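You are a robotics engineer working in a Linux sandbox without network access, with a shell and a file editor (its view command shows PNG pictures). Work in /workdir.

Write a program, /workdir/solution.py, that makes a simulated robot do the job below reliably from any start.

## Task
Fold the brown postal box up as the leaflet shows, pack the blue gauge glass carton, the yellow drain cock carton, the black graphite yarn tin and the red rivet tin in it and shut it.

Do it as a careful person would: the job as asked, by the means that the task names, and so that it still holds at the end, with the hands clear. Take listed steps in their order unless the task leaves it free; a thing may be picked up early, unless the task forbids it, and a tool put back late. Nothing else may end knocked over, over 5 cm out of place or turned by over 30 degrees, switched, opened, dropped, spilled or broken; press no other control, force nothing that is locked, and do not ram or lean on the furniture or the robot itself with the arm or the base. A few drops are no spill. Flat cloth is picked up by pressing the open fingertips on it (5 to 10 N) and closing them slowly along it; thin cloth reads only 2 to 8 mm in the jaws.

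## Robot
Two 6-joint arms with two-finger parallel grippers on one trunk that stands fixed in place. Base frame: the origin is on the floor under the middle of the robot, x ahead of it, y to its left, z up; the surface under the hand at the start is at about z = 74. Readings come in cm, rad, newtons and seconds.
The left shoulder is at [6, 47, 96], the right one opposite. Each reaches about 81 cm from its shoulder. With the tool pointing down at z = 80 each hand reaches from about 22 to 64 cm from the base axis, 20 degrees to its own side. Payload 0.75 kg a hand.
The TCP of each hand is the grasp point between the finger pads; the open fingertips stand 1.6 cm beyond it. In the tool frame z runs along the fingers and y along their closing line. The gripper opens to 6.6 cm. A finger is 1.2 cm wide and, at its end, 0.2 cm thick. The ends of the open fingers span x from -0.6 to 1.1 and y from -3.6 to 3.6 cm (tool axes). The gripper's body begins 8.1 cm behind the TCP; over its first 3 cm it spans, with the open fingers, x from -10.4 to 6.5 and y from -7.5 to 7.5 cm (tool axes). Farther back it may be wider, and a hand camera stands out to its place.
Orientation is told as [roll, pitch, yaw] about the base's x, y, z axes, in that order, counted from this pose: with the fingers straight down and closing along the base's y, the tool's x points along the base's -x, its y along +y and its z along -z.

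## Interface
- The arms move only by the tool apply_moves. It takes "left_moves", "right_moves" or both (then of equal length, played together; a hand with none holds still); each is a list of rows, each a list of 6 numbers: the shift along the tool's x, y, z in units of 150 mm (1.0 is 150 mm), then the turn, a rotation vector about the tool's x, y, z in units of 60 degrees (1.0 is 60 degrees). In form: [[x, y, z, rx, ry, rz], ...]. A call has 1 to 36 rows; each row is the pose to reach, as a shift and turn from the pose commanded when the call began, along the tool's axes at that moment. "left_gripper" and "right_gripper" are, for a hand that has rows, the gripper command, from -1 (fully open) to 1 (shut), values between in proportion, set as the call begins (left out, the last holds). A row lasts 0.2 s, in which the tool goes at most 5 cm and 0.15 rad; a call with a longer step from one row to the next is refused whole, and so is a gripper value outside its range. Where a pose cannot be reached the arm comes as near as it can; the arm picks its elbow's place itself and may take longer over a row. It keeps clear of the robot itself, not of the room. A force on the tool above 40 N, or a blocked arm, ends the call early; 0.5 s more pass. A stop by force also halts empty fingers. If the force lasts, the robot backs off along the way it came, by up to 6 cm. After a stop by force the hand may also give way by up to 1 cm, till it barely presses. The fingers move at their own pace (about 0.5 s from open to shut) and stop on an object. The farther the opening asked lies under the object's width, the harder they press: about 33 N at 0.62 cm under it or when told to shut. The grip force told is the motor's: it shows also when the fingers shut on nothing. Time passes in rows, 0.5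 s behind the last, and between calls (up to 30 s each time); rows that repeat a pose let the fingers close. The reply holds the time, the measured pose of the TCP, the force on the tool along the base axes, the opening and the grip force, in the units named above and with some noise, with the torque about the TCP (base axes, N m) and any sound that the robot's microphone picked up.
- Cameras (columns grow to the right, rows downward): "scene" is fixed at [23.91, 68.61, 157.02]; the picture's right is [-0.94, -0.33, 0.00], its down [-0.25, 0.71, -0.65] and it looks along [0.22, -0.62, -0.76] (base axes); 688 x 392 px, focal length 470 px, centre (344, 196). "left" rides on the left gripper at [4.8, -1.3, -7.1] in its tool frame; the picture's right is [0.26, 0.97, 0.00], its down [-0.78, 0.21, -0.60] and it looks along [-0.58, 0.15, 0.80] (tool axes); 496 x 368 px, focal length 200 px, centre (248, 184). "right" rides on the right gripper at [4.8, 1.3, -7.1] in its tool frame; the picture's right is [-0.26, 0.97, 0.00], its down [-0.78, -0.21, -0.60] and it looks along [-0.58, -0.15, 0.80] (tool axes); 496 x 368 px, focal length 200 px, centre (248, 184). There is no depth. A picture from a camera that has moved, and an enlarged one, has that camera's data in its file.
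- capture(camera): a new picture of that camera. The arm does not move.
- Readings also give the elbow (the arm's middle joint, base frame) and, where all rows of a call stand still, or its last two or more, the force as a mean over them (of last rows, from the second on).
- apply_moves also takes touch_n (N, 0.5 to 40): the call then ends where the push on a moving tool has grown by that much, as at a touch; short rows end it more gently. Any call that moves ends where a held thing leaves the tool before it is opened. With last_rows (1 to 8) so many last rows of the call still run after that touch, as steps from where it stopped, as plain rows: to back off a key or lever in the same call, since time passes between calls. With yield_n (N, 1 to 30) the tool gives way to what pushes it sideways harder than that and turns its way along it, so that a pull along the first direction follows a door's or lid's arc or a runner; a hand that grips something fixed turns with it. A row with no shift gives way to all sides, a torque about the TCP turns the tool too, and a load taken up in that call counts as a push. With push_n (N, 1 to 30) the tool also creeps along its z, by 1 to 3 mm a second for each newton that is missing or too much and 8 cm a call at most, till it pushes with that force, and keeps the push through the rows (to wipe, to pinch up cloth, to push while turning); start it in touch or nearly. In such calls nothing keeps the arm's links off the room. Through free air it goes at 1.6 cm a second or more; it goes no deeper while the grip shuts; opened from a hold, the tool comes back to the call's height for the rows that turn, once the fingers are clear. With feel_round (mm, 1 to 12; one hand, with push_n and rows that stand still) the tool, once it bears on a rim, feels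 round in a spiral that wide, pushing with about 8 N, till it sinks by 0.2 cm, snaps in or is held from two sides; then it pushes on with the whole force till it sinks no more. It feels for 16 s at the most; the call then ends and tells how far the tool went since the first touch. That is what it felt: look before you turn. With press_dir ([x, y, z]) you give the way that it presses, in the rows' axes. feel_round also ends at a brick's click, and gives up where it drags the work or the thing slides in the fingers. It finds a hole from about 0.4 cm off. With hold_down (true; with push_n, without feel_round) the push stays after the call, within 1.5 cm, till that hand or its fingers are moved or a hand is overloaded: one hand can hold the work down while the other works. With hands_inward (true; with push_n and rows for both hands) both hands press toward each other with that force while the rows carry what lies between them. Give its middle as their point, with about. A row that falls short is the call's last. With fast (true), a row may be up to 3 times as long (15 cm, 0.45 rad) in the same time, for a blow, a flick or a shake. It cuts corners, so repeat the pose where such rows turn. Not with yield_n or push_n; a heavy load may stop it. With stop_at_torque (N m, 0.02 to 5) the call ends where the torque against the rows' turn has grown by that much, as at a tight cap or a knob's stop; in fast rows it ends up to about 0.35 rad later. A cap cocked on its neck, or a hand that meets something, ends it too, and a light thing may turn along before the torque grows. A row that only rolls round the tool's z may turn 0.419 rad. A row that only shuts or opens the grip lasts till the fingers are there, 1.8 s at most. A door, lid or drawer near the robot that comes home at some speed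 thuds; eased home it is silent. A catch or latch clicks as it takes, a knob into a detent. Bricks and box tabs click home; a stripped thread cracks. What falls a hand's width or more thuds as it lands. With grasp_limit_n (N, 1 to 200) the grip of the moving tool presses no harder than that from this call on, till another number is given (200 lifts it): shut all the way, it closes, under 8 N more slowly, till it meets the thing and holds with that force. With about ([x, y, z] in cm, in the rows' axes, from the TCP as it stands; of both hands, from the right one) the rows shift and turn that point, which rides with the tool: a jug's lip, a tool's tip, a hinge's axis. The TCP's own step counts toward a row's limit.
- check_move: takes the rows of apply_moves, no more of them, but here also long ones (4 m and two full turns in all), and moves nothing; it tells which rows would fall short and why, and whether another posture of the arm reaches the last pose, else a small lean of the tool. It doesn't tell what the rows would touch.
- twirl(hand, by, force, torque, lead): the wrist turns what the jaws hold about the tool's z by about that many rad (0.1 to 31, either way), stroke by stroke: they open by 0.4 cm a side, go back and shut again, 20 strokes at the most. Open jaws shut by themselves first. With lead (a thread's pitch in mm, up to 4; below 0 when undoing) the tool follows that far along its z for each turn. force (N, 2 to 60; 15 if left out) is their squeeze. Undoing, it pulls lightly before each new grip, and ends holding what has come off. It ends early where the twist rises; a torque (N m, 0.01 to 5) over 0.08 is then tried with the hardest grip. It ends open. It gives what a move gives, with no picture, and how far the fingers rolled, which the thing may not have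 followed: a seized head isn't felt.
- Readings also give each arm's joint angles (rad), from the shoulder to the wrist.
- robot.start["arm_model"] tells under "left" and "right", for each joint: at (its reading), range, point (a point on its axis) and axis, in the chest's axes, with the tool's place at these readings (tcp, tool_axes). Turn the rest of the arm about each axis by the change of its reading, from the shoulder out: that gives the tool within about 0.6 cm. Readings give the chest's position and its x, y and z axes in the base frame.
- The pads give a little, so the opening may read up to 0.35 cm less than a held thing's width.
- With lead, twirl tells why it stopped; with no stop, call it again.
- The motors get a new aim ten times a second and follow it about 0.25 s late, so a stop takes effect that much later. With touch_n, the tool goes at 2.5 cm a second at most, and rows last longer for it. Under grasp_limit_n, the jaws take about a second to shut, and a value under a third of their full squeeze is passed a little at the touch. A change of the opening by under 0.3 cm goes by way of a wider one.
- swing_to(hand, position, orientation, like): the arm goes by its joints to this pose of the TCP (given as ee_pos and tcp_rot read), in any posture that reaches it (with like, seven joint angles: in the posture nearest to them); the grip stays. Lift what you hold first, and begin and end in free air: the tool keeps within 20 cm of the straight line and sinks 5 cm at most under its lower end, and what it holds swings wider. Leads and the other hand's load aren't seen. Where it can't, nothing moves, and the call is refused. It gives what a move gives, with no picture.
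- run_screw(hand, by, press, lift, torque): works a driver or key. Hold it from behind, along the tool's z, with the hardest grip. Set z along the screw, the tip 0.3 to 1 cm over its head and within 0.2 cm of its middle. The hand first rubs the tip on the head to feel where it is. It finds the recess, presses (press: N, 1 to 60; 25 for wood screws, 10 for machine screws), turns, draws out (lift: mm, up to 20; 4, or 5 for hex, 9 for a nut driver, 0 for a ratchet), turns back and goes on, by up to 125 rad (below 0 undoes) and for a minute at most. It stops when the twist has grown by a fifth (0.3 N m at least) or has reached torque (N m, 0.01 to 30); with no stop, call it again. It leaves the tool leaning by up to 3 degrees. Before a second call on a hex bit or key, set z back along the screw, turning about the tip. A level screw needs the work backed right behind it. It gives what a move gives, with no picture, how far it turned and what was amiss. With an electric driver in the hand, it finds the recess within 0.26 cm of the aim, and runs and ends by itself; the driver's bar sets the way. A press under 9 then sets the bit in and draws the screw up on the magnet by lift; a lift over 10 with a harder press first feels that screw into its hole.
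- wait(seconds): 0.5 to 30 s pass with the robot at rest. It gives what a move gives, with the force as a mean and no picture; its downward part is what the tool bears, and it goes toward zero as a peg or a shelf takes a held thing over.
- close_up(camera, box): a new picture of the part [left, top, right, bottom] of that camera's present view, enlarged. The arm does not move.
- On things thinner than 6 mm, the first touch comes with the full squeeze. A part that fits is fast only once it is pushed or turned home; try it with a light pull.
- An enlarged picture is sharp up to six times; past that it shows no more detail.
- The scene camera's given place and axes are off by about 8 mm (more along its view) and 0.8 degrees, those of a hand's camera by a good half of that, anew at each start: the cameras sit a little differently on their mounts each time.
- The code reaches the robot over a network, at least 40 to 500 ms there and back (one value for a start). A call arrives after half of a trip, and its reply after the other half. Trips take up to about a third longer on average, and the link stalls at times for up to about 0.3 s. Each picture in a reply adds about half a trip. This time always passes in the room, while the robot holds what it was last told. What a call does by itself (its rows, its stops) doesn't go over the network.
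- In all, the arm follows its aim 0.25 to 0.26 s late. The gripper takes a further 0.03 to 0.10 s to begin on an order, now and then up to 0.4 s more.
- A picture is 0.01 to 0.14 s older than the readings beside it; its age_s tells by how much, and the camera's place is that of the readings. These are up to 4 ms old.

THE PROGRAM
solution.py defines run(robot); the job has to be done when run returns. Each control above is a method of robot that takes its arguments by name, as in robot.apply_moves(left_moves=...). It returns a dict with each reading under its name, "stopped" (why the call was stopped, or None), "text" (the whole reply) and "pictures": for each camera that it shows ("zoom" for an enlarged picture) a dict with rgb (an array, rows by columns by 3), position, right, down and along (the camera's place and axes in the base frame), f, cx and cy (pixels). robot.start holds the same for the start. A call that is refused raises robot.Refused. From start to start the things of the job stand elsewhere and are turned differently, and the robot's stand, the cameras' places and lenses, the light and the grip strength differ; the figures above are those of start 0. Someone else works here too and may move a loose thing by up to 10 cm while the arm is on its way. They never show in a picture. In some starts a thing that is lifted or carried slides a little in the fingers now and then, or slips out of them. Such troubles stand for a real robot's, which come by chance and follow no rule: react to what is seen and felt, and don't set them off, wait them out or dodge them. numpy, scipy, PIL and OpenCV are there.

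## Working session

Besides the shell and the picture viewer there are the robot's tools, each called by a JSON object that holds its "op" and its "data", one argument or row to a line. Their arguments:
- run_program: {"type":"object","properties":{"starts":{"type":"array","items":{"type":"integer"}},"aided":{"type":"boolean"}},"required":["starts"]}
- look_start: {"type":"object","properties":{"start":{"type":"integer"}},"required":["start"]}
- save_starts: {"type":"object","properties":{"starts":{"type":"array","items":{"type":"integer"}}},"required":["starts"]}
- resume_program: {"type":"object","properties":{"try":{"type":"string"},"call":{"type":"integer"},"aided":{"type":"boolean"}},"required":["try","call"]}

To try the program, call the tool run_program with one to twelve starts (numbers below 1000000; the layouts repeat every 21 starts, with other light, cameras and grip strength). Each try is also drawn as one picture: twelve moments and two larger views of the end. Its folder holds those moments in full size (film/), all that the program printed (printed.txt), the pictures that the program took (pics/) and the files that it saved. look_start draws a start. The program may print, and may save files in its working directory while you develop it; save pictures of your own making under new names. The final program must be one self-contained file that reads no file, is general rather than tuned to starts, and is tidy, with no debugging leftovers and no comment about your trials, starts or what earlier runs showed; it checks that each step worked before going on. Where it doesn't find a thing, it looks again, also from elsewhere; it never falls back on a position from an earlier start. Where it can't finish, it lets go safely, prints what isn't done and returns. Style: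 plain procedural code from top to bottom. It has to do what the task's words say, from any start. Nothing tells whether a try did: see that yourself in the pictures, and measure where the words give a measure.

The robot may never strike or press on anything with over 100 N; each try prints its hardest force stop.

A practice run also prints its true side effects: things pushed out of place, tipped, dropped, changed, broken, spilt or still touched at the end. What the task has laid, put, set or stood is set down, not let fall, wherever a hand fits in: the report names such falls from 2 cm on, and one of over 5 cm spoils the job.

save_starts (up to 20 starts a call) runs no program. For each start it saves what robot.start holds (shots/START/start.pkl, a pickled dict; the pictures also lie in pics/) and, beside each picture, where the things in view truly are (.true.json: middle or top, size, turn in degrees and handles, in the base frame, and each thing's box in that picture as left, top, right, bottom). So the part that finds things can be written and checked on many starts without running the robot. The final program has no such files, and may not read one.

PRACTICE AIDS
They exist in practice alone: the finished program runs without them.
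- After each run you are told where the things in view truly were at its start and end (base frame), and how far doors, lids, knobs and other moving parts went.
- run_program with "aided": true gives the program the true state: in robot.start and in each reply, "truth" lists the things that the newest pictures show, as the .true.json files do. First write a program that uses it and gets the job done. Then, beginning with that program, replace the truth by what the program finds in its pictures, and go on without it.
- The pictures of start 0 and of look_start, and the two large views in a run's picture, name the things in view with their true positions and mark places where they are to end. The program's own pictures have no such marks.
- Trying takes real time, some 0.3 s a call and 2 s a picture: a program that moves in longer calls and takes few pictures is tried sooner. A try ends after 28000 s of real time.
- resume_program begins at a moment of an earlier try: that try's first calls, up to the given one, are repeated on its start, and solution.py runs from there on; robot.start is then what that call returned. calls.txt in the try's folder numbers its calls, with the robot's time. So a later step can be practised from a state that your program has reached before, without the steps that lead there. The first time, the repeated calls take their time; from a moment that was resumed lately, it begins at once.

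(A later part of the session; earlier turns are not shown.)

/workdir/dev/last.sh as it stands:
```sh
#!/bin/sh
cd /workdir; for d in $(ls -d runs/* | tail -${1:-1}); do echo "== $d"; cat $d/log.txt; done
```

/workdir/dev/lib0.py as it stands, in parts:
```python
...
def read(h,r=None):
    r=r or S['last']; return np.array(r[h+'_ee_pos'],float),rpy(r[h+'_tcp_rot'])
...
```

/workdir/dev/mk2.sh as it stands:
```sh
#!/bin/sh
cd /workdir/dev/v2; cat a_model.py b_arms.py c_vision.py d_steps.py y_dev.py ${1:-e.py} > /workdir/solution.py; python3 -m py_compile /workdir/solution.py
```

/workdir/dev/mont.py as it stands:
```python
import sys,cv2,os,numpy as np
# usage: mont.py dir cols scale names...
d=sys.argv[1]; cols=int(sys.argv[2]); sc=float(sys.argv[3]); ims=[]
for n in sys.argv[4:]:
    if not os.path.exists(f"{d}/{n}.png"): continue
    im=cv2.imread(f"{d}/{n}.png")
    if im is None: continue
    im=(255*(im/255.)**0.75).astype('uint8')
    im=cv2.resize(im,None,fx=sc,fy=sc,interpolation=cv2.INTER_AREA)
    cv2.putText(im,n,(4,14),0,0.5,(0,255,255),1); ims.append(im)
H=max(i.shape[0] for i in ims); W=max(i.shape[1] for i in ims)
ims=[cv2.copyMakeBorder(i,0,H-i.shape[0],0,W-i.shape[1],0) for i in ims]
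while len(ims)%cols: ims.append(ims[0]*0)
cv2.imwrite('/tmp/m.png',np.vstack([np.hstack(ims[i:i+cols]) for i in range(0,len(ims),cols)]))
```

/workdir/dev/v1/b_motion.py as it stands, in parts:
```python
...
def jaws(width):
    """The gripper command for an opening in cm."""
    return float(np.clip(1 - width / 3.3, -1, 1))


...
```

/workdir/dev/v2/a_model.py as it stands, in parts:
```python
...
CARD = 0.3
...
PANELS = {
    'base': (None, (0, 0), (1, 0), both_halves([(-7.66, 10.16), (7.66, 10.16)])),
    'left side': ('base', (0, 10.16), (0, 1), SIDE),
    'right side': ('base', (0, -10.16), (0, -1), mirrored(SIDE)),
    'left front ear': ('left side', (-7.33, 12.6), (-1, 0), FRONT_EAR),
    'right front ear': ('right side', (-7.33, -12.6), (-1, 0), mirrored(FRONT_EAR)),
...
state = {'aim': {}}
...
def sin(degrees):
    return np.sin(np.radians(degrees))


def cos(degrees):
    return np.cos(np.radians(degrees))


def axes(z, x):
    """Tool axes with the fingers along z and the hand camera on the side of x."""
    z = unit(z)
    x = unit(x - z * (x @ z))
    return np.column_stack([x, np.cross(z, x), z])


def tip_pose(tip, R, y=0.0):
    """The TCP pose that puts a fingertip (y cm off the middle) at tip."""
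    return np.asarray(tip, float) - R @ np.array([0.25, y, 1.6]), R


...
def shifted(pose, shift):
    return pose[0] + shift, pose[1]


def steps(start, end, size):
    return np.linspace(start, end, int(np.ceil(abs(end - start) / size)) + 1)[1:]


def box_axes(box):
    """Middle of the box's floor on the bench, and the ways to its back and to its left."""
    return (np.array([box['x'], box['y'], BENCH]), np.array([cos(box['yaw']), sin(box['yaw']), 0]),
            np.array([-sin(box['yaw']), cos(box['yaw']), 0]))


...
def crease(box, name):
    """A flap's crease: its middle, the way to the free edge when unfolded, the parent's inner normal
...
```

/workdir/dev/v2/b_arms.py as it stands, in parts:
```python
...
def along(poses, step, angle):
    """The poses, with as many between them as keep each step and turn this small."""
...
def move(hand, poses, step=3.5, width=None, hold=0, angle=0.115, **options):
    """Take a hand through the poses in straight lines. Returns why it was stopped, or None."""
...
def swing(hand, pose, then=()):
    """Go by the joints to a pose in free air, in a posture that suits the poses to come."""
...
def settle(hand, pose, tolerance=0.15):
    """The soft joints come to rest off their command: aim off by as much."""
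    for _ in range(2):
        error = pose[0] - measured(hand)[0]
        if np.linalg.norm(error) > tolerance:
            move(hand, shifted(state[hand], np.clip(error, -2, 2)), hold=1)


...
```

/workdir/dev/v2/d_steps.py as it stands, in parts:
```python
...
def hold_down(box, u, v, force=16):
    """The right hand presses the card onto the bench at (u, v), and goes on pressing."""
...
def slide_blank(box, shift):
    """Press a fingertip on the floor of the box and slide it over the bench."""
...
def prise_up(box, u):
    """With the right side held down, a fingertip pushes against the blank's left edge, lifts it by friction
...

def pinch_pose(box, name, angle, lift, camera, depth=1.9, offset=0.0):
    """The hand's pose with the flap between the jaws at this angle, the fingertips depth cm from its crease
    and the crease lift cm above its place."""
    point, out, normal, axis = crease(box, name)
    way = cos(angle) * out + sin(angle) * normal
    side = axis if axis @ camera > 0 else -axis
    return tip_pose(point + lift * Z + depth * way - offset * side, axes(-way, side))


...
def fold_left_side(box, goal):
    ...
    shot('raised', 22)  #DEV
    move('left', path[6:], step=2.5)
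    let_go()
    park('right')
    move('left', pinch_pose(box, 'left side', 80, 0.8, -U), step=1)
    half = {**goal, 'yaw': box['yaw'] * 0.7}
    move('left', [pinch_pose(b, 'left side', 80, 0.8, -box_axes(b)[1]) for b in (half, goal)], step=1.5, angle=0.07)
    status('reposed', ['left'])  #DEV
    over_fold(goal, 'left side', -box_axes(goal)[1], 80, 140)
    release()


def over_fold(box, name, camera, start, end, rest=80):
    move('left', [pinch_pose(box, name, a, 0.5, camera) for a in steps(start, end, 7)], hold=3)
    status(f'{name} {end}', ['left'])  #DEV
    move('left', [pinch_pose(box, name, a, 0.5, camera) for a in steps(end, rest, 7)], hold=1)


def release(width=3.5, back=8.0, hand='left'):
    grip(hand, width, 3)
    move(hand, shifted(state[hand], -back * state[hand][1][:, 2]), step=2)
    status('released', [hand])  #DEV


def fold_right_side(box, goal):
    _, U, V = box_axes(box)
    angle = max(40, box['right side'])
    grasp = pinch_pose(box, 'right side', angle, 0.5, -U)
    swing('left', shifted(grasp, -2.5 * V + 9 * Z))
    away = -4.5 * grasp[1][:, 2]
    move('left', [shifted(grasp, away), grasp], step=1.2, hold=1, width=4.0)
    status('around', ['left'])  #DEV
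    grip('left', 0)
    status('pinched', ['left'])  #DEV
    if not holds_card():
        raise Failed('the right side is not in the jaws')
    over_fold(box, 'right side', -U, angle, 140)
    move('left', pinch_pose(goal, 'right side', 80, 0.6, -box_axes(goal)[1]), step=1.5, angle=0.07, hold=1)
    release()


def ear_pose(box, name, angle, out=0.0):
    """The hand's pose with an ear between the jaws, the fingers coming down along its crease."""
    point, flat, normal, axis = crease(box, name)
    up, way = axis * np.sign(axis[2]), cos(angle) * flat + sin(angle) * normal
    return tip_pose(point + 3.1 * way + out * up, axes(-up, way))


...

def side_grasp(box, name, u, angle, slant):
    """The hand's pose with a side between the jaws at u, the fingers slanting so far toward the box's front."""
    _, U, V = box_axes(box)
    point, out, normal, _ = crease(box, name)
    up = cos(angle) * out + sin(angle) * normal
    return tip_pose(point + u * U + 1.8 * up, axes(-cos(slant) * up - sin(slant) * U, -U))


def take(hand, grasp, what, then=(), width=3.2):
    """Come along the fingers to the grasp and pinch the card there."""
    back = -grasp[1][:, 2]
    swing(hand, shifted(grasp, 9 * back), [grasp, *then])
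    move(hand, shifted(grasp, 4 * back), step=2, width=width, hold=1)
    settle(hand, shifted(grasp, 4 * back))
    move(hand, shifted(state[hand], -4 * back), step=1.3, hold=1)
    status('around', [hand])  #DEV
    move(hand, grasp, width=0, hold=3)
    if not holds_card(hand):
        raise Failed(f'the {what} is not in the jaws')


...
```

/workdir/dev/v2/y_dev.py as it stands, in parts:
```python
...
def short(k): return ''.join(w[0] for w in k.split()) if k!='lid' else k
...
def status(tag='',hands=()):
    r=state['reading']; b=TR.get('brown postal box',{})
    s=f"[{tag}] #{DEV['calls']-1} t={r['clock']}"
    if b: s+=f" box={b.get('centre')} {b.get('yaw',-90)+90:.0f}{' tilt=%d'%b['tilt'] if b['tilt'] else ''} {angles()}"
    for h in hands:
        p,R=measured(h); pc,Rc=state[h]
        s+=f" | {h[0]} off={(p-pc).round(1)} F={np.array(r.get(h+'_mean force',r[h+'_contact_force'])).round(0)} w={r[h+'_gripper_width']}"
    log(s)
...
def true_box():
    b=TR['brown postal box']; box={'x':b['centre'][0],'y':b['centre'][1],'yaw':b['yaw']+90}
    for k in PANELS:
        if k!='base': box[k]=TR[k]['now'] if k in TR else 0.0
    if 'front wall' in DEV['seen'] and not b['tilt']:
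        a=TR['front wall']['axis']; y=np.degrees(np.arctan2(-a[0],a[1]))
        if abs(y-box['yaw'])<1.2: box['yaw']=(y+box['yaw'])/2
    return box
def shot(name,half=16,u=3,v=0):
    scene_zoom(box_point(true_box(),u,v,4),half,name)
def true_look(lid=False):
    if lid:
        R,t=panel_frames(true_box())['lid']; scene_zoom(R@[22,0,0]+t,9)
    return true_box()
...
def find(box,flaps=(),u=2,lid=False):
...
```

```bash
cd /workdir; sh dev/last.sh; python3 dev/mont.py $(ls -d runs/*|tail -1) 2 0.7 tipped over down c; tail -3 $(ls -d runs/*|tail -1)/calls.txt
```

```text
== runs/041_start10
resumed 290.3 290.3
[around] #165 t=297.8 box=[37.5, 21.6, 74.2] -2 rs=73 lfe=80 rfe=77 rbe=77 | r off=[ 0.   0.1 -0. ] F=[-10. -20.   4.] w=3.21
[placed] #168 t=302.4 box=[40.0, 18.5, 74.6] 1 tilt=2 rs=70 lfe=80 rfe=77 rbe=76 | r off=[-0.3 -0.1 -0.4] F=[-1.  0. -5.] w=0.18
[pressed] #170 t=306.2 box=[40.1, 18.6, 74.8] 1 tilt=5 ls=65 rs=72 lfe=80 rfe=77 rbe=76 fw=5 bw=-2 | l off=[ 0.2 -0.2  0.4] F=[-3.  4. 14.] w=0.02 | r off=[-0.3 -0.  -0.3] F=[ 2.  2. -7.] w=0.19
  !! STOP right #171 stopped in row 15 (right hand): the force on the tool passed its limit at 40 N (the readings are fro
  text ['stops so far: 1, the hardest at 40 N', 'stopped in row 15 (right hand): the force on the tool passed its limit at 40 N (the readings are from after the stop); the commanded pose is now the measured one']
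[half] #171 t=309.9 box=[39.4, 17.7, 76.3] -3 tilt=16 ls=65 rs=73 lfe=80 rfe=77 rbe=76 fw=15 bw=-2 | l off=[-0.1 -0.5  0.5] F=[-0. -1.  3.] w=0.02 | r off=[0. 0. 0.] F=[ -6. -13.   0.] w=0.18
  !! STOP right #172 stopped in row 6 (right hand): the force on the tool passed its limit at 40 N (the readings are from
  text ['stops so far: 2, the hardest at 40 N', 'stopped in row 6 (right hand): the force on the tool passed its limit at 40 N (the readings are from after the stop); the commanded pose is now the measured one']
[lifted] #172 t=311.8 box=[39.3, 17.4, 76.9] -3 tilt=17 ls=65 rs=74 lfe=80 rfe=77 rbe=76 fw=12 wt=4 bw=-2 | l off=[-0.2 -0.6  0.6] F=[-2.  2.  0.] w=0.02 | r off=[0. 0. 0.] F=[-4. -8.  0.] w=0.18
  !! STOP right #174 stopped in row 7 (right hand): the force on the tool passed its limit at 40 N (the readings are from
  text ['stops so far: 3, the hardest at 40 N', 'stopped in row 7 (right hand): the force on the tool passed its limit at 40 N (the readings are from after the stop); the commanded pose is now the measured one']
  text ['stops so far: 3, the hardest at 40 N']
[off] #175 t=316.8 box=[37.8, 16.6, 79.9] -8 tilt=37 ls=65 rs=72 lfe=80 rfe=77 rbe=76 fw=25 wt=6 iw=4 bw=-2 | l off=[-0.5 -0.7  1.2] F=[-0. -1. -7.] w=0.02 | r off=[ 0. -0. -0.] F=[1. 0. 2.] w=0.18
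  !! short right [0.28 0.64 1.87] 3deg goal [42.63  7.3  77.96] #176
[lowered] #176 t=319.4 box=[42.4, 19.5, 75.8] -7 tilt=12 rs=69 lfe=80 rfe=77 rbe=76 fw=12 bw=-2 | l off=[-0.5 -0.8  1.4] F=[ 3. -6. -3.] w=0.02 | r off=[0.3 0.6 1.9] F=[-11. -17.   5.] w=0.19
[held] #177 t=321.6 box=[41.5, 19.7, 74.2] -3 rs=69 lfe=80 rfe=77 rbe=76 fw=10 | l off=[-0.5 -0.8  1.4] F=[ 3. -5. -4.] w=0.02 | r off=[ 0.8  0.8 -0.3] F=[ -7. -12.   8.] w=0.19
[behind] #179 t=325.3 box=[41.4, 19.9, 74.1] -1 rs=69 lfe=80 rfe=77 rbe=76 fw=10 | l off=[-0.  -0.1  0.1] F=[ 1. -2.  4.] w=0.02 | r off=[ 1.   1.1 -0.3] F=[ -7. -13.  16.] w=0.18
[up] #180 t=329.6 box=[41.6, 20.0, 74.2] -1 ls=65 rs=68 lfe=80 rfe=79 rbe=76 fw=66 wt=10 iw=9 | l off=[-0.   0.4  0.1] F=[-8.  9.  2.] w=0.02 | r off=[ 1.1  1.1 -0.3] F=[-5. -7. 16.] w=0.18
[over] #181 t=332.8 box=[41.6, 20.0, 74.1] -1 ls=63 rs=67 lfe=140 rfe=150 rbe=76 fw=106 wt=34 iw=11 | l off=[-0.6 -0.4  0.4] F=[-11.   7.   8.] w=0.02 | r off=[ 1.2  1.1 -0.3] F=[-4. -6. 16.] w=0.19
[open] #185 t=336.8 box=[42.3, 20.0, 74.1] -3 ls=61 rs=67 lfe=132 rfe=142 rbe=76 fw=105 wt=39 iw=9 | l off=[ 0.2 -0.3  0.6] F=[ 8. -8.  2.] w=4.46 | r off=[ 1.6  1.  -0.4] F=[ -6. -14.  16.] w=0.19
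  !! STOP left #186 stopped in row 7 (left hand): the force on the tool passed its limit at 49 N (the readings are from 
  text ['stops so far: 4, the hardest at 49 N', 'stopped in row 7 (left hand): the force on the tool passed its limit at 49 N (the readings are from after the stop); the commanded pose is now the measured one']
[down] #186 t=338.9 box=[42.4, 20.0, 74.1] -2 ls=62 rs=68 lfe=144 rfe=147 rbe=76 fw=105 wt=52 iw=10 | l off=[0. 0. 0.] F=[-1.  0.  3.] w=4.31 | r off=[ 1.7  1.1 -0.4] F=[5. 7. 1.] w=0.18
  !! STOP left #188 stopped in row 10 (left hand): the force on the tool passed its limit at 46 N (the readings are from
  text ['stops so far: 5, the hardest at 49 N', 'stopped in row 10 (left hand): the force on the tool passed its limit at 46 N (the readings are from after the stop); the commanded pose is now the measured one']
[in] #188 t=341.8 box=[42.4, 19.9, 74.1] -2 ls=62 rs=68 lfe=144 rfe=147 rbe=76 fw=105 wt=53 iw=9 | l off=[0. 0. 0.] F=[-0.  0.  3.] w=2.62 | r off=[ 1.7  1.  -0.4] F=[ 3.  5. -0.] w=0.18
  text ['stops so far: 5, the hardest at 49 N']
[squeezed] #189 t=343.4 box=[42.4, 19.9, 74.1] -2 ls=62 rs=68 lfe=131 rfe=133 rbe=76 fw=102 wt=46 iw=6 | l off=[0.4 0.  0.4] F=[ 2.  0. -1.] w=0.0 | r off=[ 1.8  1.  -0.4] F=[3. 4. 0.] w=0.18
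[released] #191 t=346.7 box=[42.8, 19.8, 74.2] -3 rs=67 lfe=82 rfe=86 rbe=76 fw=60 wt=27 | l off=[ 0.3 -0.2  0.5] F=[ 1. -1. -7.] w=3.52
  !! short right [ 1.87  0.92 -0.41] 5deg goal [42.63  7.3  77.96] #192
  !! short right [ 0.95 -0.33  0.23] 6deg goal [42.63  7.3  91.96] #193
[end] #195 t=351.4 box=[42.8, 19.8, 74.2] -3 ls=63 rs=67 lfe=82 rfe=86 lbe=75 rbe=76 fw=60 wt=27
192 350.4 s apply_moves
193 351.4 s swing_to
194 351.6 s close_up
```

View /tmp/m.png

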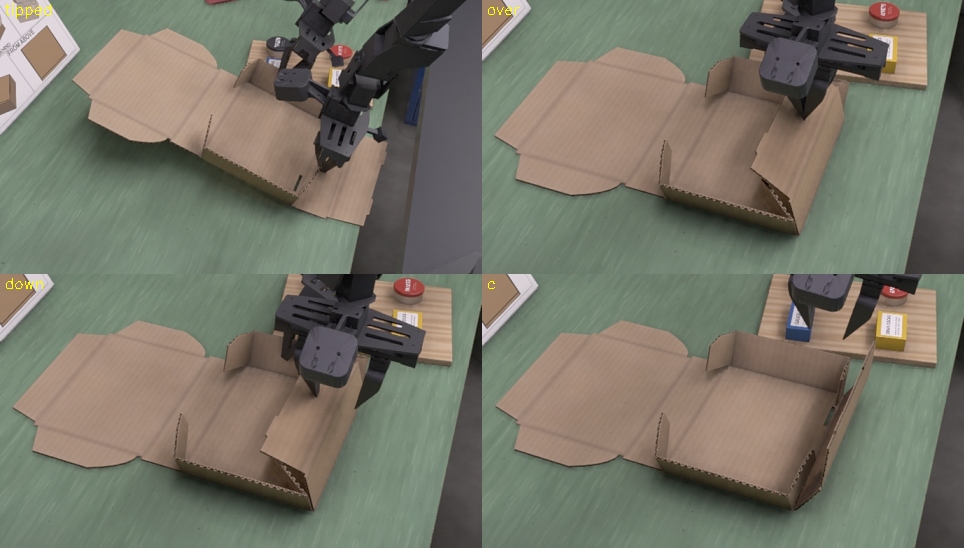

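```bash
cd /workdir/dev/v2; python3 - <<'E'
s=open('d_steps.py').read()
s=s.replace("depth=1.9, offset=0.0","depth=2.6, offset=0.0")
a=s.index('def over_fold'); b=s.index('def release')
s=s[:a]+'''def over_fold(box, name, camera, start, end):
    """Fold the pinched flap over as far as the gripper's body allows. Then turn the open jaws upright,
    press the flap on to the end angle with one fingertip, and let it come back between the jaws."""
    point, out, normal, axis = crease(box, name)

    def pressing(angle, fingers, width):
        R = pinch_pose(box, name, fingers, 0, camera)[1]
        tip = point + 2.6 * (cos(angle) * out + sin(angle) * normal) + CARD / 2 * (sin(angle) * out - cos(angle) * normal)
        return tip_pose(tip, R, np.sign(R[:, 1] @ np.cross(R[:, 2], -axis)) * width / 2)

    move('left', [pinch_pose(box, name, a, 0.2, camera) for a in steps(start, 138, 7)], hold=1)
    status(f'{name} 138', ['left'])  #DEV
    move('left', pressing(140, 122, 1.3), width=1.3, angle=0.1)
    move('left', pressing(140, 96, 2.6), width=2.6, angle=0.1)
    status(f'{name} upright', ['left'])  #DEV
    move('left', [pressing(a, 96, 2.6) for a in steps(140, end, 6)], hold=2)
    status(f'{name} {end}', ['left'])  #DEV
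    shot(short(name))  #DEV
    move('left', [pressing(a, min(a, 96), 2.6) for a in steps(end, 92, 10)] + [pinch_pose(box, name, 86, 0.2, camera)])


'''+s[b:]
s=s.replace("    over_fold(goal, 'left side', -box_axes(goal)[1], 80, 140)\n    release()","    over_fold(goal, 'left side', -box_axes(goal)[1], 80, 168)\n    release()")
s=s.replace('''    over_fold(box, 'right side', -U, angle, 140)
    move('left', pinch_pose(goal, 'right side', 80, 0.6, -box_axes(goal)[1]), step=1.5, angle=0.07, hold=1)
''','''    over_fold(box, 'right side', -U, angle, 168)
''')
s=s.replace("def fold_right_side(box, goal):","def fold_right_side(box):")
s=s.replace("    grasp = pinch_pose(box, 'right side', angle, 0.5, -U)\n    swing('left', shifted(grasp, -2.5 * V + 9 * Z))","    grasp = pinch_pose(box, 'right side', angle, 0.3, -U)\n    swing('left', shifted(grasp, -2.5 * V + 9 * Z), [pinch_pose(box, 'right side', a, 0, -U) for a in (40, 90, 138)])")
a=s.index('def ear_pose'); b=s.index('def side_grasp')
s=s[:a]+'''def ear_pose(box, name, angle, out=0.0, side=None):
    """The hand's pose with an ear between the jaws, the fingers coming down along its crease."""
    point, flat, normal, axis = crease({**box, PANELS[name][0]: side} if side else box, name)
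    up, way = axis * np.sign(axis[2]), cos(angle) * flat + sin(angle) * normal
    return tip_pose(point + 3.3 * way + (out + 0.5) * up, axes(-up, way))


def fold_ear(box, name, end=152):
    """Roll an ear about its crease. That leans outward meanwhile, so the bench keeps the box from turning along."""
    start = box[name]
    path = [ear_pose(box, name, a, side=72) for a in steps(start, end, 7)]
    take('left', ear_pose(box, name, start), name, path)
    move('left', path, hold=3)
    status(f'{name} {end}', ['left'])  #DEV
    move('left', [ear_pose(box, name, a, side=side) for a, side in ((130, 74), (110, 82), (95, 90), (85, 92))], hold=1)
    release(2.5, 7)


'''+s[b:]
s=s.replace('''    move(hand, shifted(grasp, 4 * back), step=2, width=width, hold=1)
    settle(hand, shifted(grasp, 4 * back))
    move(hand, shifted(state[hand], -4 * back), step=1.3, hold=1)
''','''    move(hand, [shifted(grasp, 4 * back), grasp], step=1.3, width=width, hold=1)
''')
open('d_steps.py','w').write(s)
E
cat > e.py <<'E'
RESUME='/workdir/runs/028_start10'
def body():
    box=true_look()
    box=slide_blank(box,-4*X)
    box=true_look()
    hold_down(box,-3,-14,24)
    for k in range(3):
        box=true_look()
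        if prise_up(box,-3): break
    goal={**box,'x':37,'y':31,'yaw':0}
    fold_left_side(box,goal)
    box=find({**goal,'left side':85,'right side':25},('left side','right side'),lid=True); shot('b')
    fold_right_side(box)
    for name in ('left front ear','right front ear','left back ear','right back ear'):
        box=true_look()
        fold_ear(box,name)
    box=find(true_box(),(),lid=True)
    shot('c'); status('end')
E
sh ../mk2.sh; sed -n 50,52p /workdir/runs/028_start10/calls.txt; tail -3 /workdir/runs/028_start10/log.txt
```

```text
50 68.2 s swing_to
51 69.1 s swing_to
right [ 0.07  0.38 -0.39] [-0.09  0.2   0.17] [-0.87 -0.29  0.12] [-0.64  0.31  0.   -0.63  2.61 -1.74  0.66]
scene [-0.65  0.34  1.64] [-0.65 -0.26  0.67] [] []
[end] #51 t=69.1 box=[42.6, 28.2, 74.1] 27 
```

{"op": "resume_program", "data": {
  "try": "028_start10",
  "call": 51,
  "aided": true
}}

```text
start 10: the program ran to its end; ended at 279 s after 92 calls; force stops 1, the hardest at 40 N; side effects: none; picture: runs/042_start10/film.png
truly, at the start (base frame, cm): brown postal box middle [42.6, 28.2, 74.1], turned -63.0 degrees; blue gauge glass carton middle [43.2, -1.3, 76.0], turned -82.0 degrees; brown postal box inside top [42.8, 28.2, 74.3], turned -63.0 degrees; yellow drain cock carton middle [31.6, -2.5, 76.0], turned -82.0 degrees; black graphite yarn tin middle [44.5, -10.4, 75.9], turned -82.0 degrees; red rivet tin middle [32.9, -11.6, 75.9], turned -82.0 degrees; order board middle [37.6, -5.9, 74.5], turned -82.0 degrees; brown postal box front wall middle [33.6, 23.6, 74.1], turned to -0.0 degrees (shut 90.0, open 0.0); brown postal box wall top middle [31.2, 22.3, 74.1], turned to -0.0 degrees (shut 90.0, open 0.0); brown postal box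 inner wall middle [28.8, 21.1, 74.1], turned to -0.0 degrees (shut 90.0, open 0.0); brown postal box right front ear middle [39.2, 12.3, 74.1], turned to -0.0 degrees (shut 90.0, open 0.0); brown postal box right side middle [48.3, 17.0, 74.1], turned to 0.0 degrees (shut 90.0, open 0.0); brown postal box left front ear middle [27.8, 34.7, 74.1], turned to -0.0 degrees (shut 90.0, open 0.0); brown postal box left side middle [36.9, 39.4, 74.1], turned to 0.0 degrees (shut 90.0, open 0.0); brown postal box back wall middle [51.6, 32.7, 74.1], turned to -0.0 degrees (shut 90.0, open 0.0); brown postal box right back ear middle [57.2, 21.5, 74.1], turned to 0.0 degrees (shut 90.0, open 0.0)
truly, at the end (base frame, cm): brown postal box middle [38.1, 30.5, 74.2], turned -91.0 degrees; blue gauge glass carton middle [43.2, -1.3, 76.0], turned -82.0 degrees; brown postal box inside top [38.2, 30.5, 74.3], turned -91.0 degrees; yellow drain cock carton middle [31.6, -2.5, 76.0], turned -82.0 degrees; black graphite yarn tin middle [44.5, -10.4, 75.9], turned -82.0 degrees; red rivet tin middle [32.9, -11.6, 75.9], turned -82.0 degrees; brown postal box right front ear middle [30.0, 22.6, 77.3], turned to 77.9 degrees (shut 90.0, open 0.0); brown postal box left front ear middle [30.4, 39.1, 77.5], turned to 78.9 degrees (shut 90.0, open 0.0); brown postal box front wall middle [28.0, 30.7, 74.2], turned to 0.6 degrees (shut 90.0, open 0.0); brown postal box wall top middle [25.3, 30.8, 74.2], turned to -0.0 degrees (shut 90.0, open 0.0); brown postal box inner wall middle [22.6, 30.8, 74.2], turned to -0.0 degrees (shut 90.0, open 0.0); brown postal box right side middle [37.8, 19.6, 76.5], turned to 73.5 degrees (shut 90.0, open 0.0); brown postal box left side middle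 [38.3, 41.5, 76.4], turned to 67.7 degrees (shut 90.0, open 0.0); brown postal box right back ear middle [45.8, 22.0, 77.2], turned to 76.7 degrees (shut 90.0, open 0.0); brown postal box left back ear middle [46.1, 38.9, 77.4], turned to 78.9 degrees (shut 90.0, open 0.0); brown postal box back wall middle [48.1, 30.3, 74.2], turned to -0.2 degrees (shut 90.0, open 0.0)
truly, parts that move: brown postal box front wall turns from 90 (shut) to 0 (open) degrees: -0 at the start, -0 to 1.1 on the way, 0.6 at the end; brown postal box wall top turns from 90 (shut) to 0 (open) degrees: -0 at the start, -0 to -0 on the way, -0 at the end; brown postal box inner wall turns from 90 (shut) to 0 (open) degrees: -0 at the start, -0 to -0 on the way, -0 at the end; brown postal box right front ear turns from 90 (shut) to 0 (open) degrees: -0 at the start, -3.3 to 146.8 on the way, 77.9 at the end; brown postal box right side turns from 90 (shut) to 0 (open) degrees: 0 at the start, -0.1 to 138.3 on the way, 73.5 at the end; brown postal box left front ear turns from 90 (shut) to 0 (open) degrees: -0 at the start, -2.5 to 149.7 on the way, 78.9 at the end; brown postal box left side turns from 90 (shut) to 0 (open) degrees: 0 at the start, 0 to 134.2 on the way, 67.7 at the end; brown postal box back wall turns from 90 (shut) to 0 (open) degrees: -0 at the start, -1 to 7.5 on the way, -0.2 at the end
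```

```bash
cd /workdir; sh dev/last.sh; python3 dev/mont.py $(ls -d runs/*|tail -1) 3 0.6 raised ls b rs c; tail -5 $(ls -d runs/*|tail -1)/calls.txt
```

```text
== runs/042_start10
resumed 69.1 69.1
[down [-0.37 -0.3   0.49]] #60 t=85.7 box=[39.6, 28.1, 74.2] 26  | r off=[-0.2  0.3  0.5] F=[-1.  1.  8.] w=0.0
[hold [0.54 0.93 0.49]] #61 t=88.0 box=[39.6, 28.1, 74.2] 26  | r off=[0.7 1.5 0.5] F=[-5. -8. 18.] w=0.0
  text ["stopped in row 5 (left hand): the force on the tool changed by as much as was asked; the commanded pose now lies on the row's line, as far along as the tool got"]
[poke v=14.68 z=0.48] #66 t=97.9 box=[39.9, 28.0, 74.2] 26  | l off=[0.3 0.5 0. ] F=[-6.  9. -8.] w=6.6
[8 reach 25.0] #67 t=100.1 box=[40.0, 27.9, 75.4] 25 tilt=7 ls=3 rs=7 bw=2 | l off=[ 0.1 -0.1 -0. ] F=[  2.   9. -11.] w=6.6
[28 reach 24.8] #68 t=102.0 box=[40.4, 27.1, 78.5] 26 tilt=25 ls=13 rs=25 bw=7 | l off=[ 0.1 -0.2 -0.2] F=[-7.  8. -4.] w=6.6
[32 reach 24.4] #69 t=103.8 box=[40.5, 26.9, 78.8] 25 tilt=27 ls=28 rs=27 bw=8 | l off=[ 0.3 -0.7 -0.1] F=[-6.  8. -2.] w=6.6
[released] #70 t=106.8 box=[40.0, 28.0, 74.6] 25 tilt=2 ls=10 rs=2 | l off=[-0.  -1.4 -0.2] F=[-1. -1. -8.] w=6.6
[around] #73 t=113.0 box=[40.0, 27.9, 75.0] 25 tilt=5 ls=12 rs=5 | l off=[ 0.  -0.1 -0.3] F=[  4.   2. -12.] w=6.6
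[pinched] #74 t=115.1 box=[39.5, 28.5, 76.3] 26 tilt=12 ls=16 rs=12 bw=3 | l off=[-0.1 -0.7 -0.3] F=[ 10.  -9. -14.] w=0.18
  !! STOP left #75 stopped in row 5 (right hand): the force on the tool passed its limit at 40 N (the readings are from
  text ['stops so far: 1, the hardest at 40 N', 'stopped in row 5 (right hand): the force on the tool passed its limit at 40 N (the readings are from after the stop); the commanded pose is now the measured one']
[raised] #75 t=116.8 box=[39.8, 28.1, 79.1] 26 tilt=23 ls=12 rs=10 | l off=[0. 0. 0.] F=[-0. -1.  3.] w=0.18 | r off=[2.  0.9 0.2] F=[ 6.  8. -1.] w=0.0
  text ['stops so far: 1, the hardest at 40 N']
  !! short right [ 1.26 -0.18  2.1 ] 8deg goal [42.4  12.7  91.51] #78
[reposed] #82 t=130.8 box=[37.8, 31.3, 75.1] 1 tilt=5 ls=73 rs=10 | l off=[0.1 0.  0.1] F=[-8.  1.  2.] w=0.19
[left side 138] #83 t=133.6 box=[37.5, 30.2, 74.6] 0 tilt=2 ls=134 rs=10 | l off=[0.  0.  0.1] F=[-6.  5.  4.] w=0.19
[left side upright] #85 t=136.8 box=[37.8, 27.1, 74.1] 2 ls=68 rs=10 | l off=[ 0.2 -0.1  0.1] F=[ 9. -3. -6.] w=2.61
[left side 168] #86 t=139.0 box=[37.9, 26.6, 74.1] 3 ls=68 rs=10 | l off=[-0.   0.1 -0. ] F=[-7.  3.  5.] w=2.61
[released] #90 t=145.0 box=[37.6, 28.6, 74.2] 0 ls=61 rs=10 | l off=[ 0.  -0.  -0.2] F=[ 0.  0. -8.] w=3.5
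   seen 37.4 28.7 -0.0 ls=89 rs=11 68 | true 37.6 28.6 0.0 ls=61 rs=10
  !! IK left [37.85 11.78 80.04] [ 1.    1.13  0.    0.91 -0.45  1.82  1.02]
[around] #97 t=154.7 box=[37.6, 29.0, 74.2] 0 rs=10 | l off=[-0.3 -0.3 -0. ] F=[ 11. -20.  -4.] w=4.01
[pinched] #98 t=156.4 box=[37.8, 30.0, 74.1] 0 rs=27 | l off=[-0.1 -0.  -0. ] F=[  7. -11.  -1.] w=0.36
[right side 138] #99 t=163.0 box=[38.6, 28.1, 74.1] -1 ls=61 rs=138 rfe=-3 rbe=-3 | l off=[0.7 0.1 0.7] F=[ 1.  4. 17.] w=0.17
[right side upright] #101 t=166.0 box=[39.0, 31.7, 74.1] -4 ls=61 rs=78 | l off=[-0.1 -0.   0.1] F=[-7.  6.  3.] w=2.56
[right side 168] #102 t=168.2 box=[39.1, 32.4, 74.2] -5 ls=61 rs=75 | l off=[ 0.1 -0.2  0.1] F=[ 2. -1.  5.] w=2.56
[released] #106 t=174.0 box=[38.7, 30.7, 74.1] -3 ls=61 rs=63 | l off=[-0.1 -0.1 -0.6] F=[ 1. -1. -7.] w=3.45
[around] #108 t=178.9 box=[38.7, 30.7, 74.1] -3 ls=61 rs=63 | l off=[0.1 0.3 0.1] F=[2. 2. 6.] w=3.17
[left front ear 152] #111 t=191.7 box=[39.3, 31.3, 74.1] 0 ls=74 rs=63 lfe=150 | l off=[0.1 0.  0.2] F=[-8.  0. 11.] w=0.19
[released] #114 t=198.3 box=[39.2, 30.9, 74.2] -2 ls=68 rs=63 lfe=79 | l off=[-0.  -0.1  0. ] F=[ 0.  0. -8.] w=2.5
[around] #116 t=202.7 box=[39.2, 30.9, 74.2] -2 ls=68 rs=63 lfe=79 | l off=[-0.1 -0.  -0. ] F=[ 1. -2.  5.] w=3.18
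[right front ear 152] #119 t=215.4 box=[39.6, 30.4, 74.2] -6 ls=68 rs=71 lfe=79 rfe=147 | l off=[ 0.   0.2 -0. ] F=[-7.  8.  4.] w=0.19
[released] #122 t=222.0 box=[39.6, 30.4, 74.2] -5 ls=68 rs=73 lfe=79 rfe=78 | l off=[ 0.   0.3 -0.2] F=[-0. -0. -8.] w=2.48
[around] #124 t=228.1 box=[39.6, 30.4, 74.2] -5 ls=68 rs=73 lfe=79 | l off=[ 0.  -0.1 -0. ] F=[3. 1. 4.] w=3.16
[left back ear 152] #127 t=240.8 box=[39.2, 30.7, 74.2] -6 ls=72 rs=73 lfe=79 lbe=148 | l off=[-0.  -0.1  0.1] F=[10. -1. -4.] w=0.18
[released] #130 t=247.5 box=[39.2, 30.6, 74.1] -7 ls=68 rs=73 lfe=79 rfe=78 lbe=79 | l off=[-0.2  0.1 -0.4] F=[ 1.  0. -7.] w=2.5
[around] #132 t=254.2 box=[39.2, 30.6, 74.1] -7 ls=68 rs=73 rfe=78 lbe=79 | l off=[ 0.   0.2 -0.2] F=[ 2. -2.  4.] w=3.17
[right back ear 152] #135 t=267.0 box=[37.9, 30.3, 74.2] -2 ls=68 rs=70 rfe=78 lbe=79 rbe=143 | l off=[ 0.2  0.3 -0.1] F=[ 7. -5. -1.] w=0.19
[released] #138 t=273.8 box=[38.1, 30.5, 74.2] -1 ls=68 rs=74 lfe=79 rfe=78 lbe=79 rbe=77 | l off=[-0.1  0.  -0.4] F=[ 1. -1. -7.] w=2.45
   seen 38.1 30.5 -1.6 ls=68 rs=74 lfe=79 rfe=78 lbe=79 rbe=77 77 | true 38.1 30.5 -1.1 ls=68 rs=74 lfe=79 rfe=78 lbe=79 rbe=77
[end] #143 t=277.5 box=[38.1, 30.5, 74.2] -1 ls=68 rs=74 lfe=79 rfe=78 lbe=79 rbe=77
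139 276.2 s swing_to
140 277.5 s wait
141 277.8 s capture
142 278.1 s close_up
143 278.5 s close_up
```

```bash
cd /workdir; ls; ls dev dev/v2; wc -l dev/v2/*; cat dev/mk2.sh; cat dev/v2/a_model.py
```

```text
__pycache__
dev
pics
runs
shots
solution.py
start0
dev:
cal
e1.py
e2.py
e3.py
last.sh
lib0.py
mk.sh
mk1.sh
mk2.sh
mont.py
rect.py
v1
v2

dev/v2:
a_model.py
b_arms.py
c_vision.py
d_steps.py
e.py
e_fr.py
e_k.py
off.py
y_dev.py
  147 dev/v2/a_model.py
  181 dev/v2/b_arms.py
  228 dev/v2/c_vision.py
  325 dev/v2/d_steps.py
   18 dev/v2/e.py
   21 dev/v2/e_fr.py
   25 dev/v2/e_k.py
   15 dev/v2/off.py
   87 dev/v2/y_dev.py
 1047 total
#!/bin/sh
cd /workdir/dev/v2; cat a_model.py b_arms.py c_vision.py d_steps.py y_dev.py ${1:-e.py} > /workdir/solution.py; python3 -m py_compile /workdir/solution.py
import cv2
import numpy as np
from scipy.spatial.transform import Rotation

HANDS = ('left', 'right')
SHOULDER = {'left': np.array([6.0, 47.0, 96.0]), 'right': np.array([6.0, -47.0, 96.0])}
X, Y, Z = np.eye(3)
TOOL_DOWN = np.diag([-1.0, 1.0, -1.0])
BENCH = 74.0
CARD = 0.3


def mirrored(points):
    return [(u, -v) for u, v in points]


def both_halves(points):
    return points + mirrored(points)[::-1]


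# The blank, flat, in cm: u runs from the front wall to the lid and v to the left.
# name: (parent, point on the crease, way from the crease to the free edge, outline)
SIDE = [(-7.4, 10.16), (-7.4, 14.95), (7.35, 14.95), (7.35, 10.16)]
FRONT_EAR = [(-7.33, 14.79), (-11.35, 14.79), (-13.3, 13.85), (-13.3, 10.47), (-7.33, 10.47)]
BACK_EAR = [(7.33, 14.74), (10.85, 14.74), (12.85, 13.72), (12.85, 10.45), (7.33, 10.45)]
WING = [(13.1, 9.72), (13.25, 10.43), (13.75, 11.23), (14.65, 12.05), (16.0, 12.88), (17.5, 13.61),
        (24.5, 13.61), (26.0, 9.72)]
INNER_WALL = [(-13.14, 9.9), (-17.8, 9.64), (-17.8, 7.35), (-18.3, 7.1), (-18.3, 4.25), (-17.8, 4.0)]
PANELS = {
    'base': (None, (0, 0), (1, 0), both_halves([(-7.66, 10.16), (7.66, 10.16)])),
    'left side': ('base', (0, 10.16), (0, 1), SIDE),
    'right side': ('base', (0, -10.16), (0, -1), mirrored(SIDE)),
    'left front ear': ('left side', (-7.33, 12.6), (-1, 0), FRONT_EAR),
    'right front ear': ('right side', (-7.33, -12.6), (-1, 0), mirrored(FRONT_EAR)),
    'left back ear': ('left side', (7.33, 12.6), (1, 0), BACK_EAR),
    'right back ear': ('right side', (7.33, -12.6), (1, 0), mirrored(BACK_EAR)),
    'front wall': ('base', (-7.66, 0), (-1, 0), both_halves([(-7.66, 10.25), (-12.47, 10.3)])),
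    'wall top': ('front wall', (-12.47, 0), (-1, 0), both_halves([(-12.47, 9.9), (-13.14, 9.9)])),
    'inner wall': ('wall top', (-13.14, 0), (-1, 0), both_halves(INNER_WALL)),
    'back wall': ('base', (7.66, 0), (1, 0), both_halves([(7.66, 10.14), (12.47, 10.12)])),
    'lid': ('back wall', (12.47, 0), (1, 0), both_halves([(12.47, 9.72), (26.72, 9.72)])),
    'left lid wing': ('lid', (20.5, 9.72), (0, 1), WING),
    'right lid wing': ('lid', (20.5, -9.72), (0, -1), mirrored(WING)),
    'tuck flap': ('lid', (26.72, 0), (1, 0), both_halves([(26.72, 9.15), (30.63, 7.97)])),
}

# How far off the readings may be: a camera's shift (cm) and turn (rad), an arm's shift and joint offsets.
HAND_SPREAD = np.array([0.4, 0.4, 0.6] + [0.008] * 3 + [0.6] * 3 + [0.008, 0.012, 0.001, 0.012, 0.05, 0.05, 0.05])
ERROR_SPREAD = {'left': HAND_SPREAD, 'right': HAND_SPREAD, 'scene': np.array([0.8, 0.8, 1.3] + [0.014] * 3)}

# How far a joint trails its command (rad), and per cm of lever: the friction under load, and the sag.
FRICTION = np.array([2, 0, 0, 0, 3, 3, 3]) * 1e-3
LOAD_FRICTION = np.array([0, 0.25, 0, 0.25, 0, 0, 0]) * 1e-3
SAG = np.array([0, 0.34, 0, 0.25, 0, 0, 0]) * 1e-3

state = {'aim': {}}


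# ---------------------------------------------------------------- geometry

def unit(v):
    v = np.asarray(v, float)
    return v / np.linalg.norm(v)


def rotation(vector):
    return cv2.Rodrigues(np.asarray(vector, float))[0]


def turn(axis, degrees):
    return rotation(unit(axis) * np.radians(degrees))


def rotation_vector(R):
    return Rotation.from_matrix(R).as_rotvec()


def sin(degrees):
    return np.sin(np.radians(degrees))


def cos(degrees):
    return np.cos(np.radians(degrees))


def axes(z, x):
    """Tool axes with the fingers along z and the hand camera on the side of x."""
    z = unit(z)
    x = unit(x - z * (x @ z))
    return np.column_stack([x, np.cross(z, x), z])


def tip_pose(tip, R, y=0.0):
    """The TCP pose that puts a fingertip (y cm off the middle) at tip."""
    return np.asarray(tip, float) - R @ np.array([0.25, y, 1.6]), R


def swung(pose, point, axis, degrees):
    Q = turn(axis, degrees)
    return point + Q @ (pose[0] - point), Q @ pose[1]


def shifted(pose, shift):
    return pose[0] + shift, pose[1]


def steps(start, end, size):
    return np.linspace(start, end, int(np.ceil(abs(end - start) / size)) + 1)[1:]


def box_axes(box):
    """Middle of the box's floor on the bench, and the ways to its back and to its left."""
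    return (np.array([box['x'], box['y'], BENCH]), np.array([cos(box['yaw']), sin(box['yaw']), 0]),
            np.array([-sin(box['yaw']), cos(box['yaw']), 0]))


def box_point(box, u, v, w=0.0):
    origin, U, V = box_axes(box)
    return origin + u * U + v * V + w * Z


def moved(box, shift, yaw=0.0):
    return {**box, 'x': box['x'] + shift[0], 'y': box['y'] + shift[1], 'yaw': box['yaw'] + yaw}


def panel_frames(box):
    """For each panel (R, t): the point (u, v, 0) of the flat blank lies at R (u, v, 0) + t."""
    frames = {}
    for name, (parent, point, way, _) in PANELS.items():
        if parent is None:
            frames[name] = turn(Z, box['yaw']), box_point(box, 0, 0, CARD / 2)
        else:
            R, t = frames[parent]
            point = np.array([*point, 0.0])
            Q = rotation(np.radians(box[name]) * np.array([way[1], -way[0], 0]))
            frames[name] = R @ Q, t + R @ (point - Q @ point)
    return frames


def crease(box, name):
    """A flap's crease: its middle, the way to the free edge when unfolded, the parent's inner normal
    and the axis about which the flap folds."""
    parent, point, way, _ = PANELS[name]
    R, t = panel_frames(box)[parent]
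    out, normal = R @ np.array([*way, 0.0]), R[:, 2]
    return R @ np.array([*point, 0.0]) + t, out, normal, np.cross(out, normal)
```

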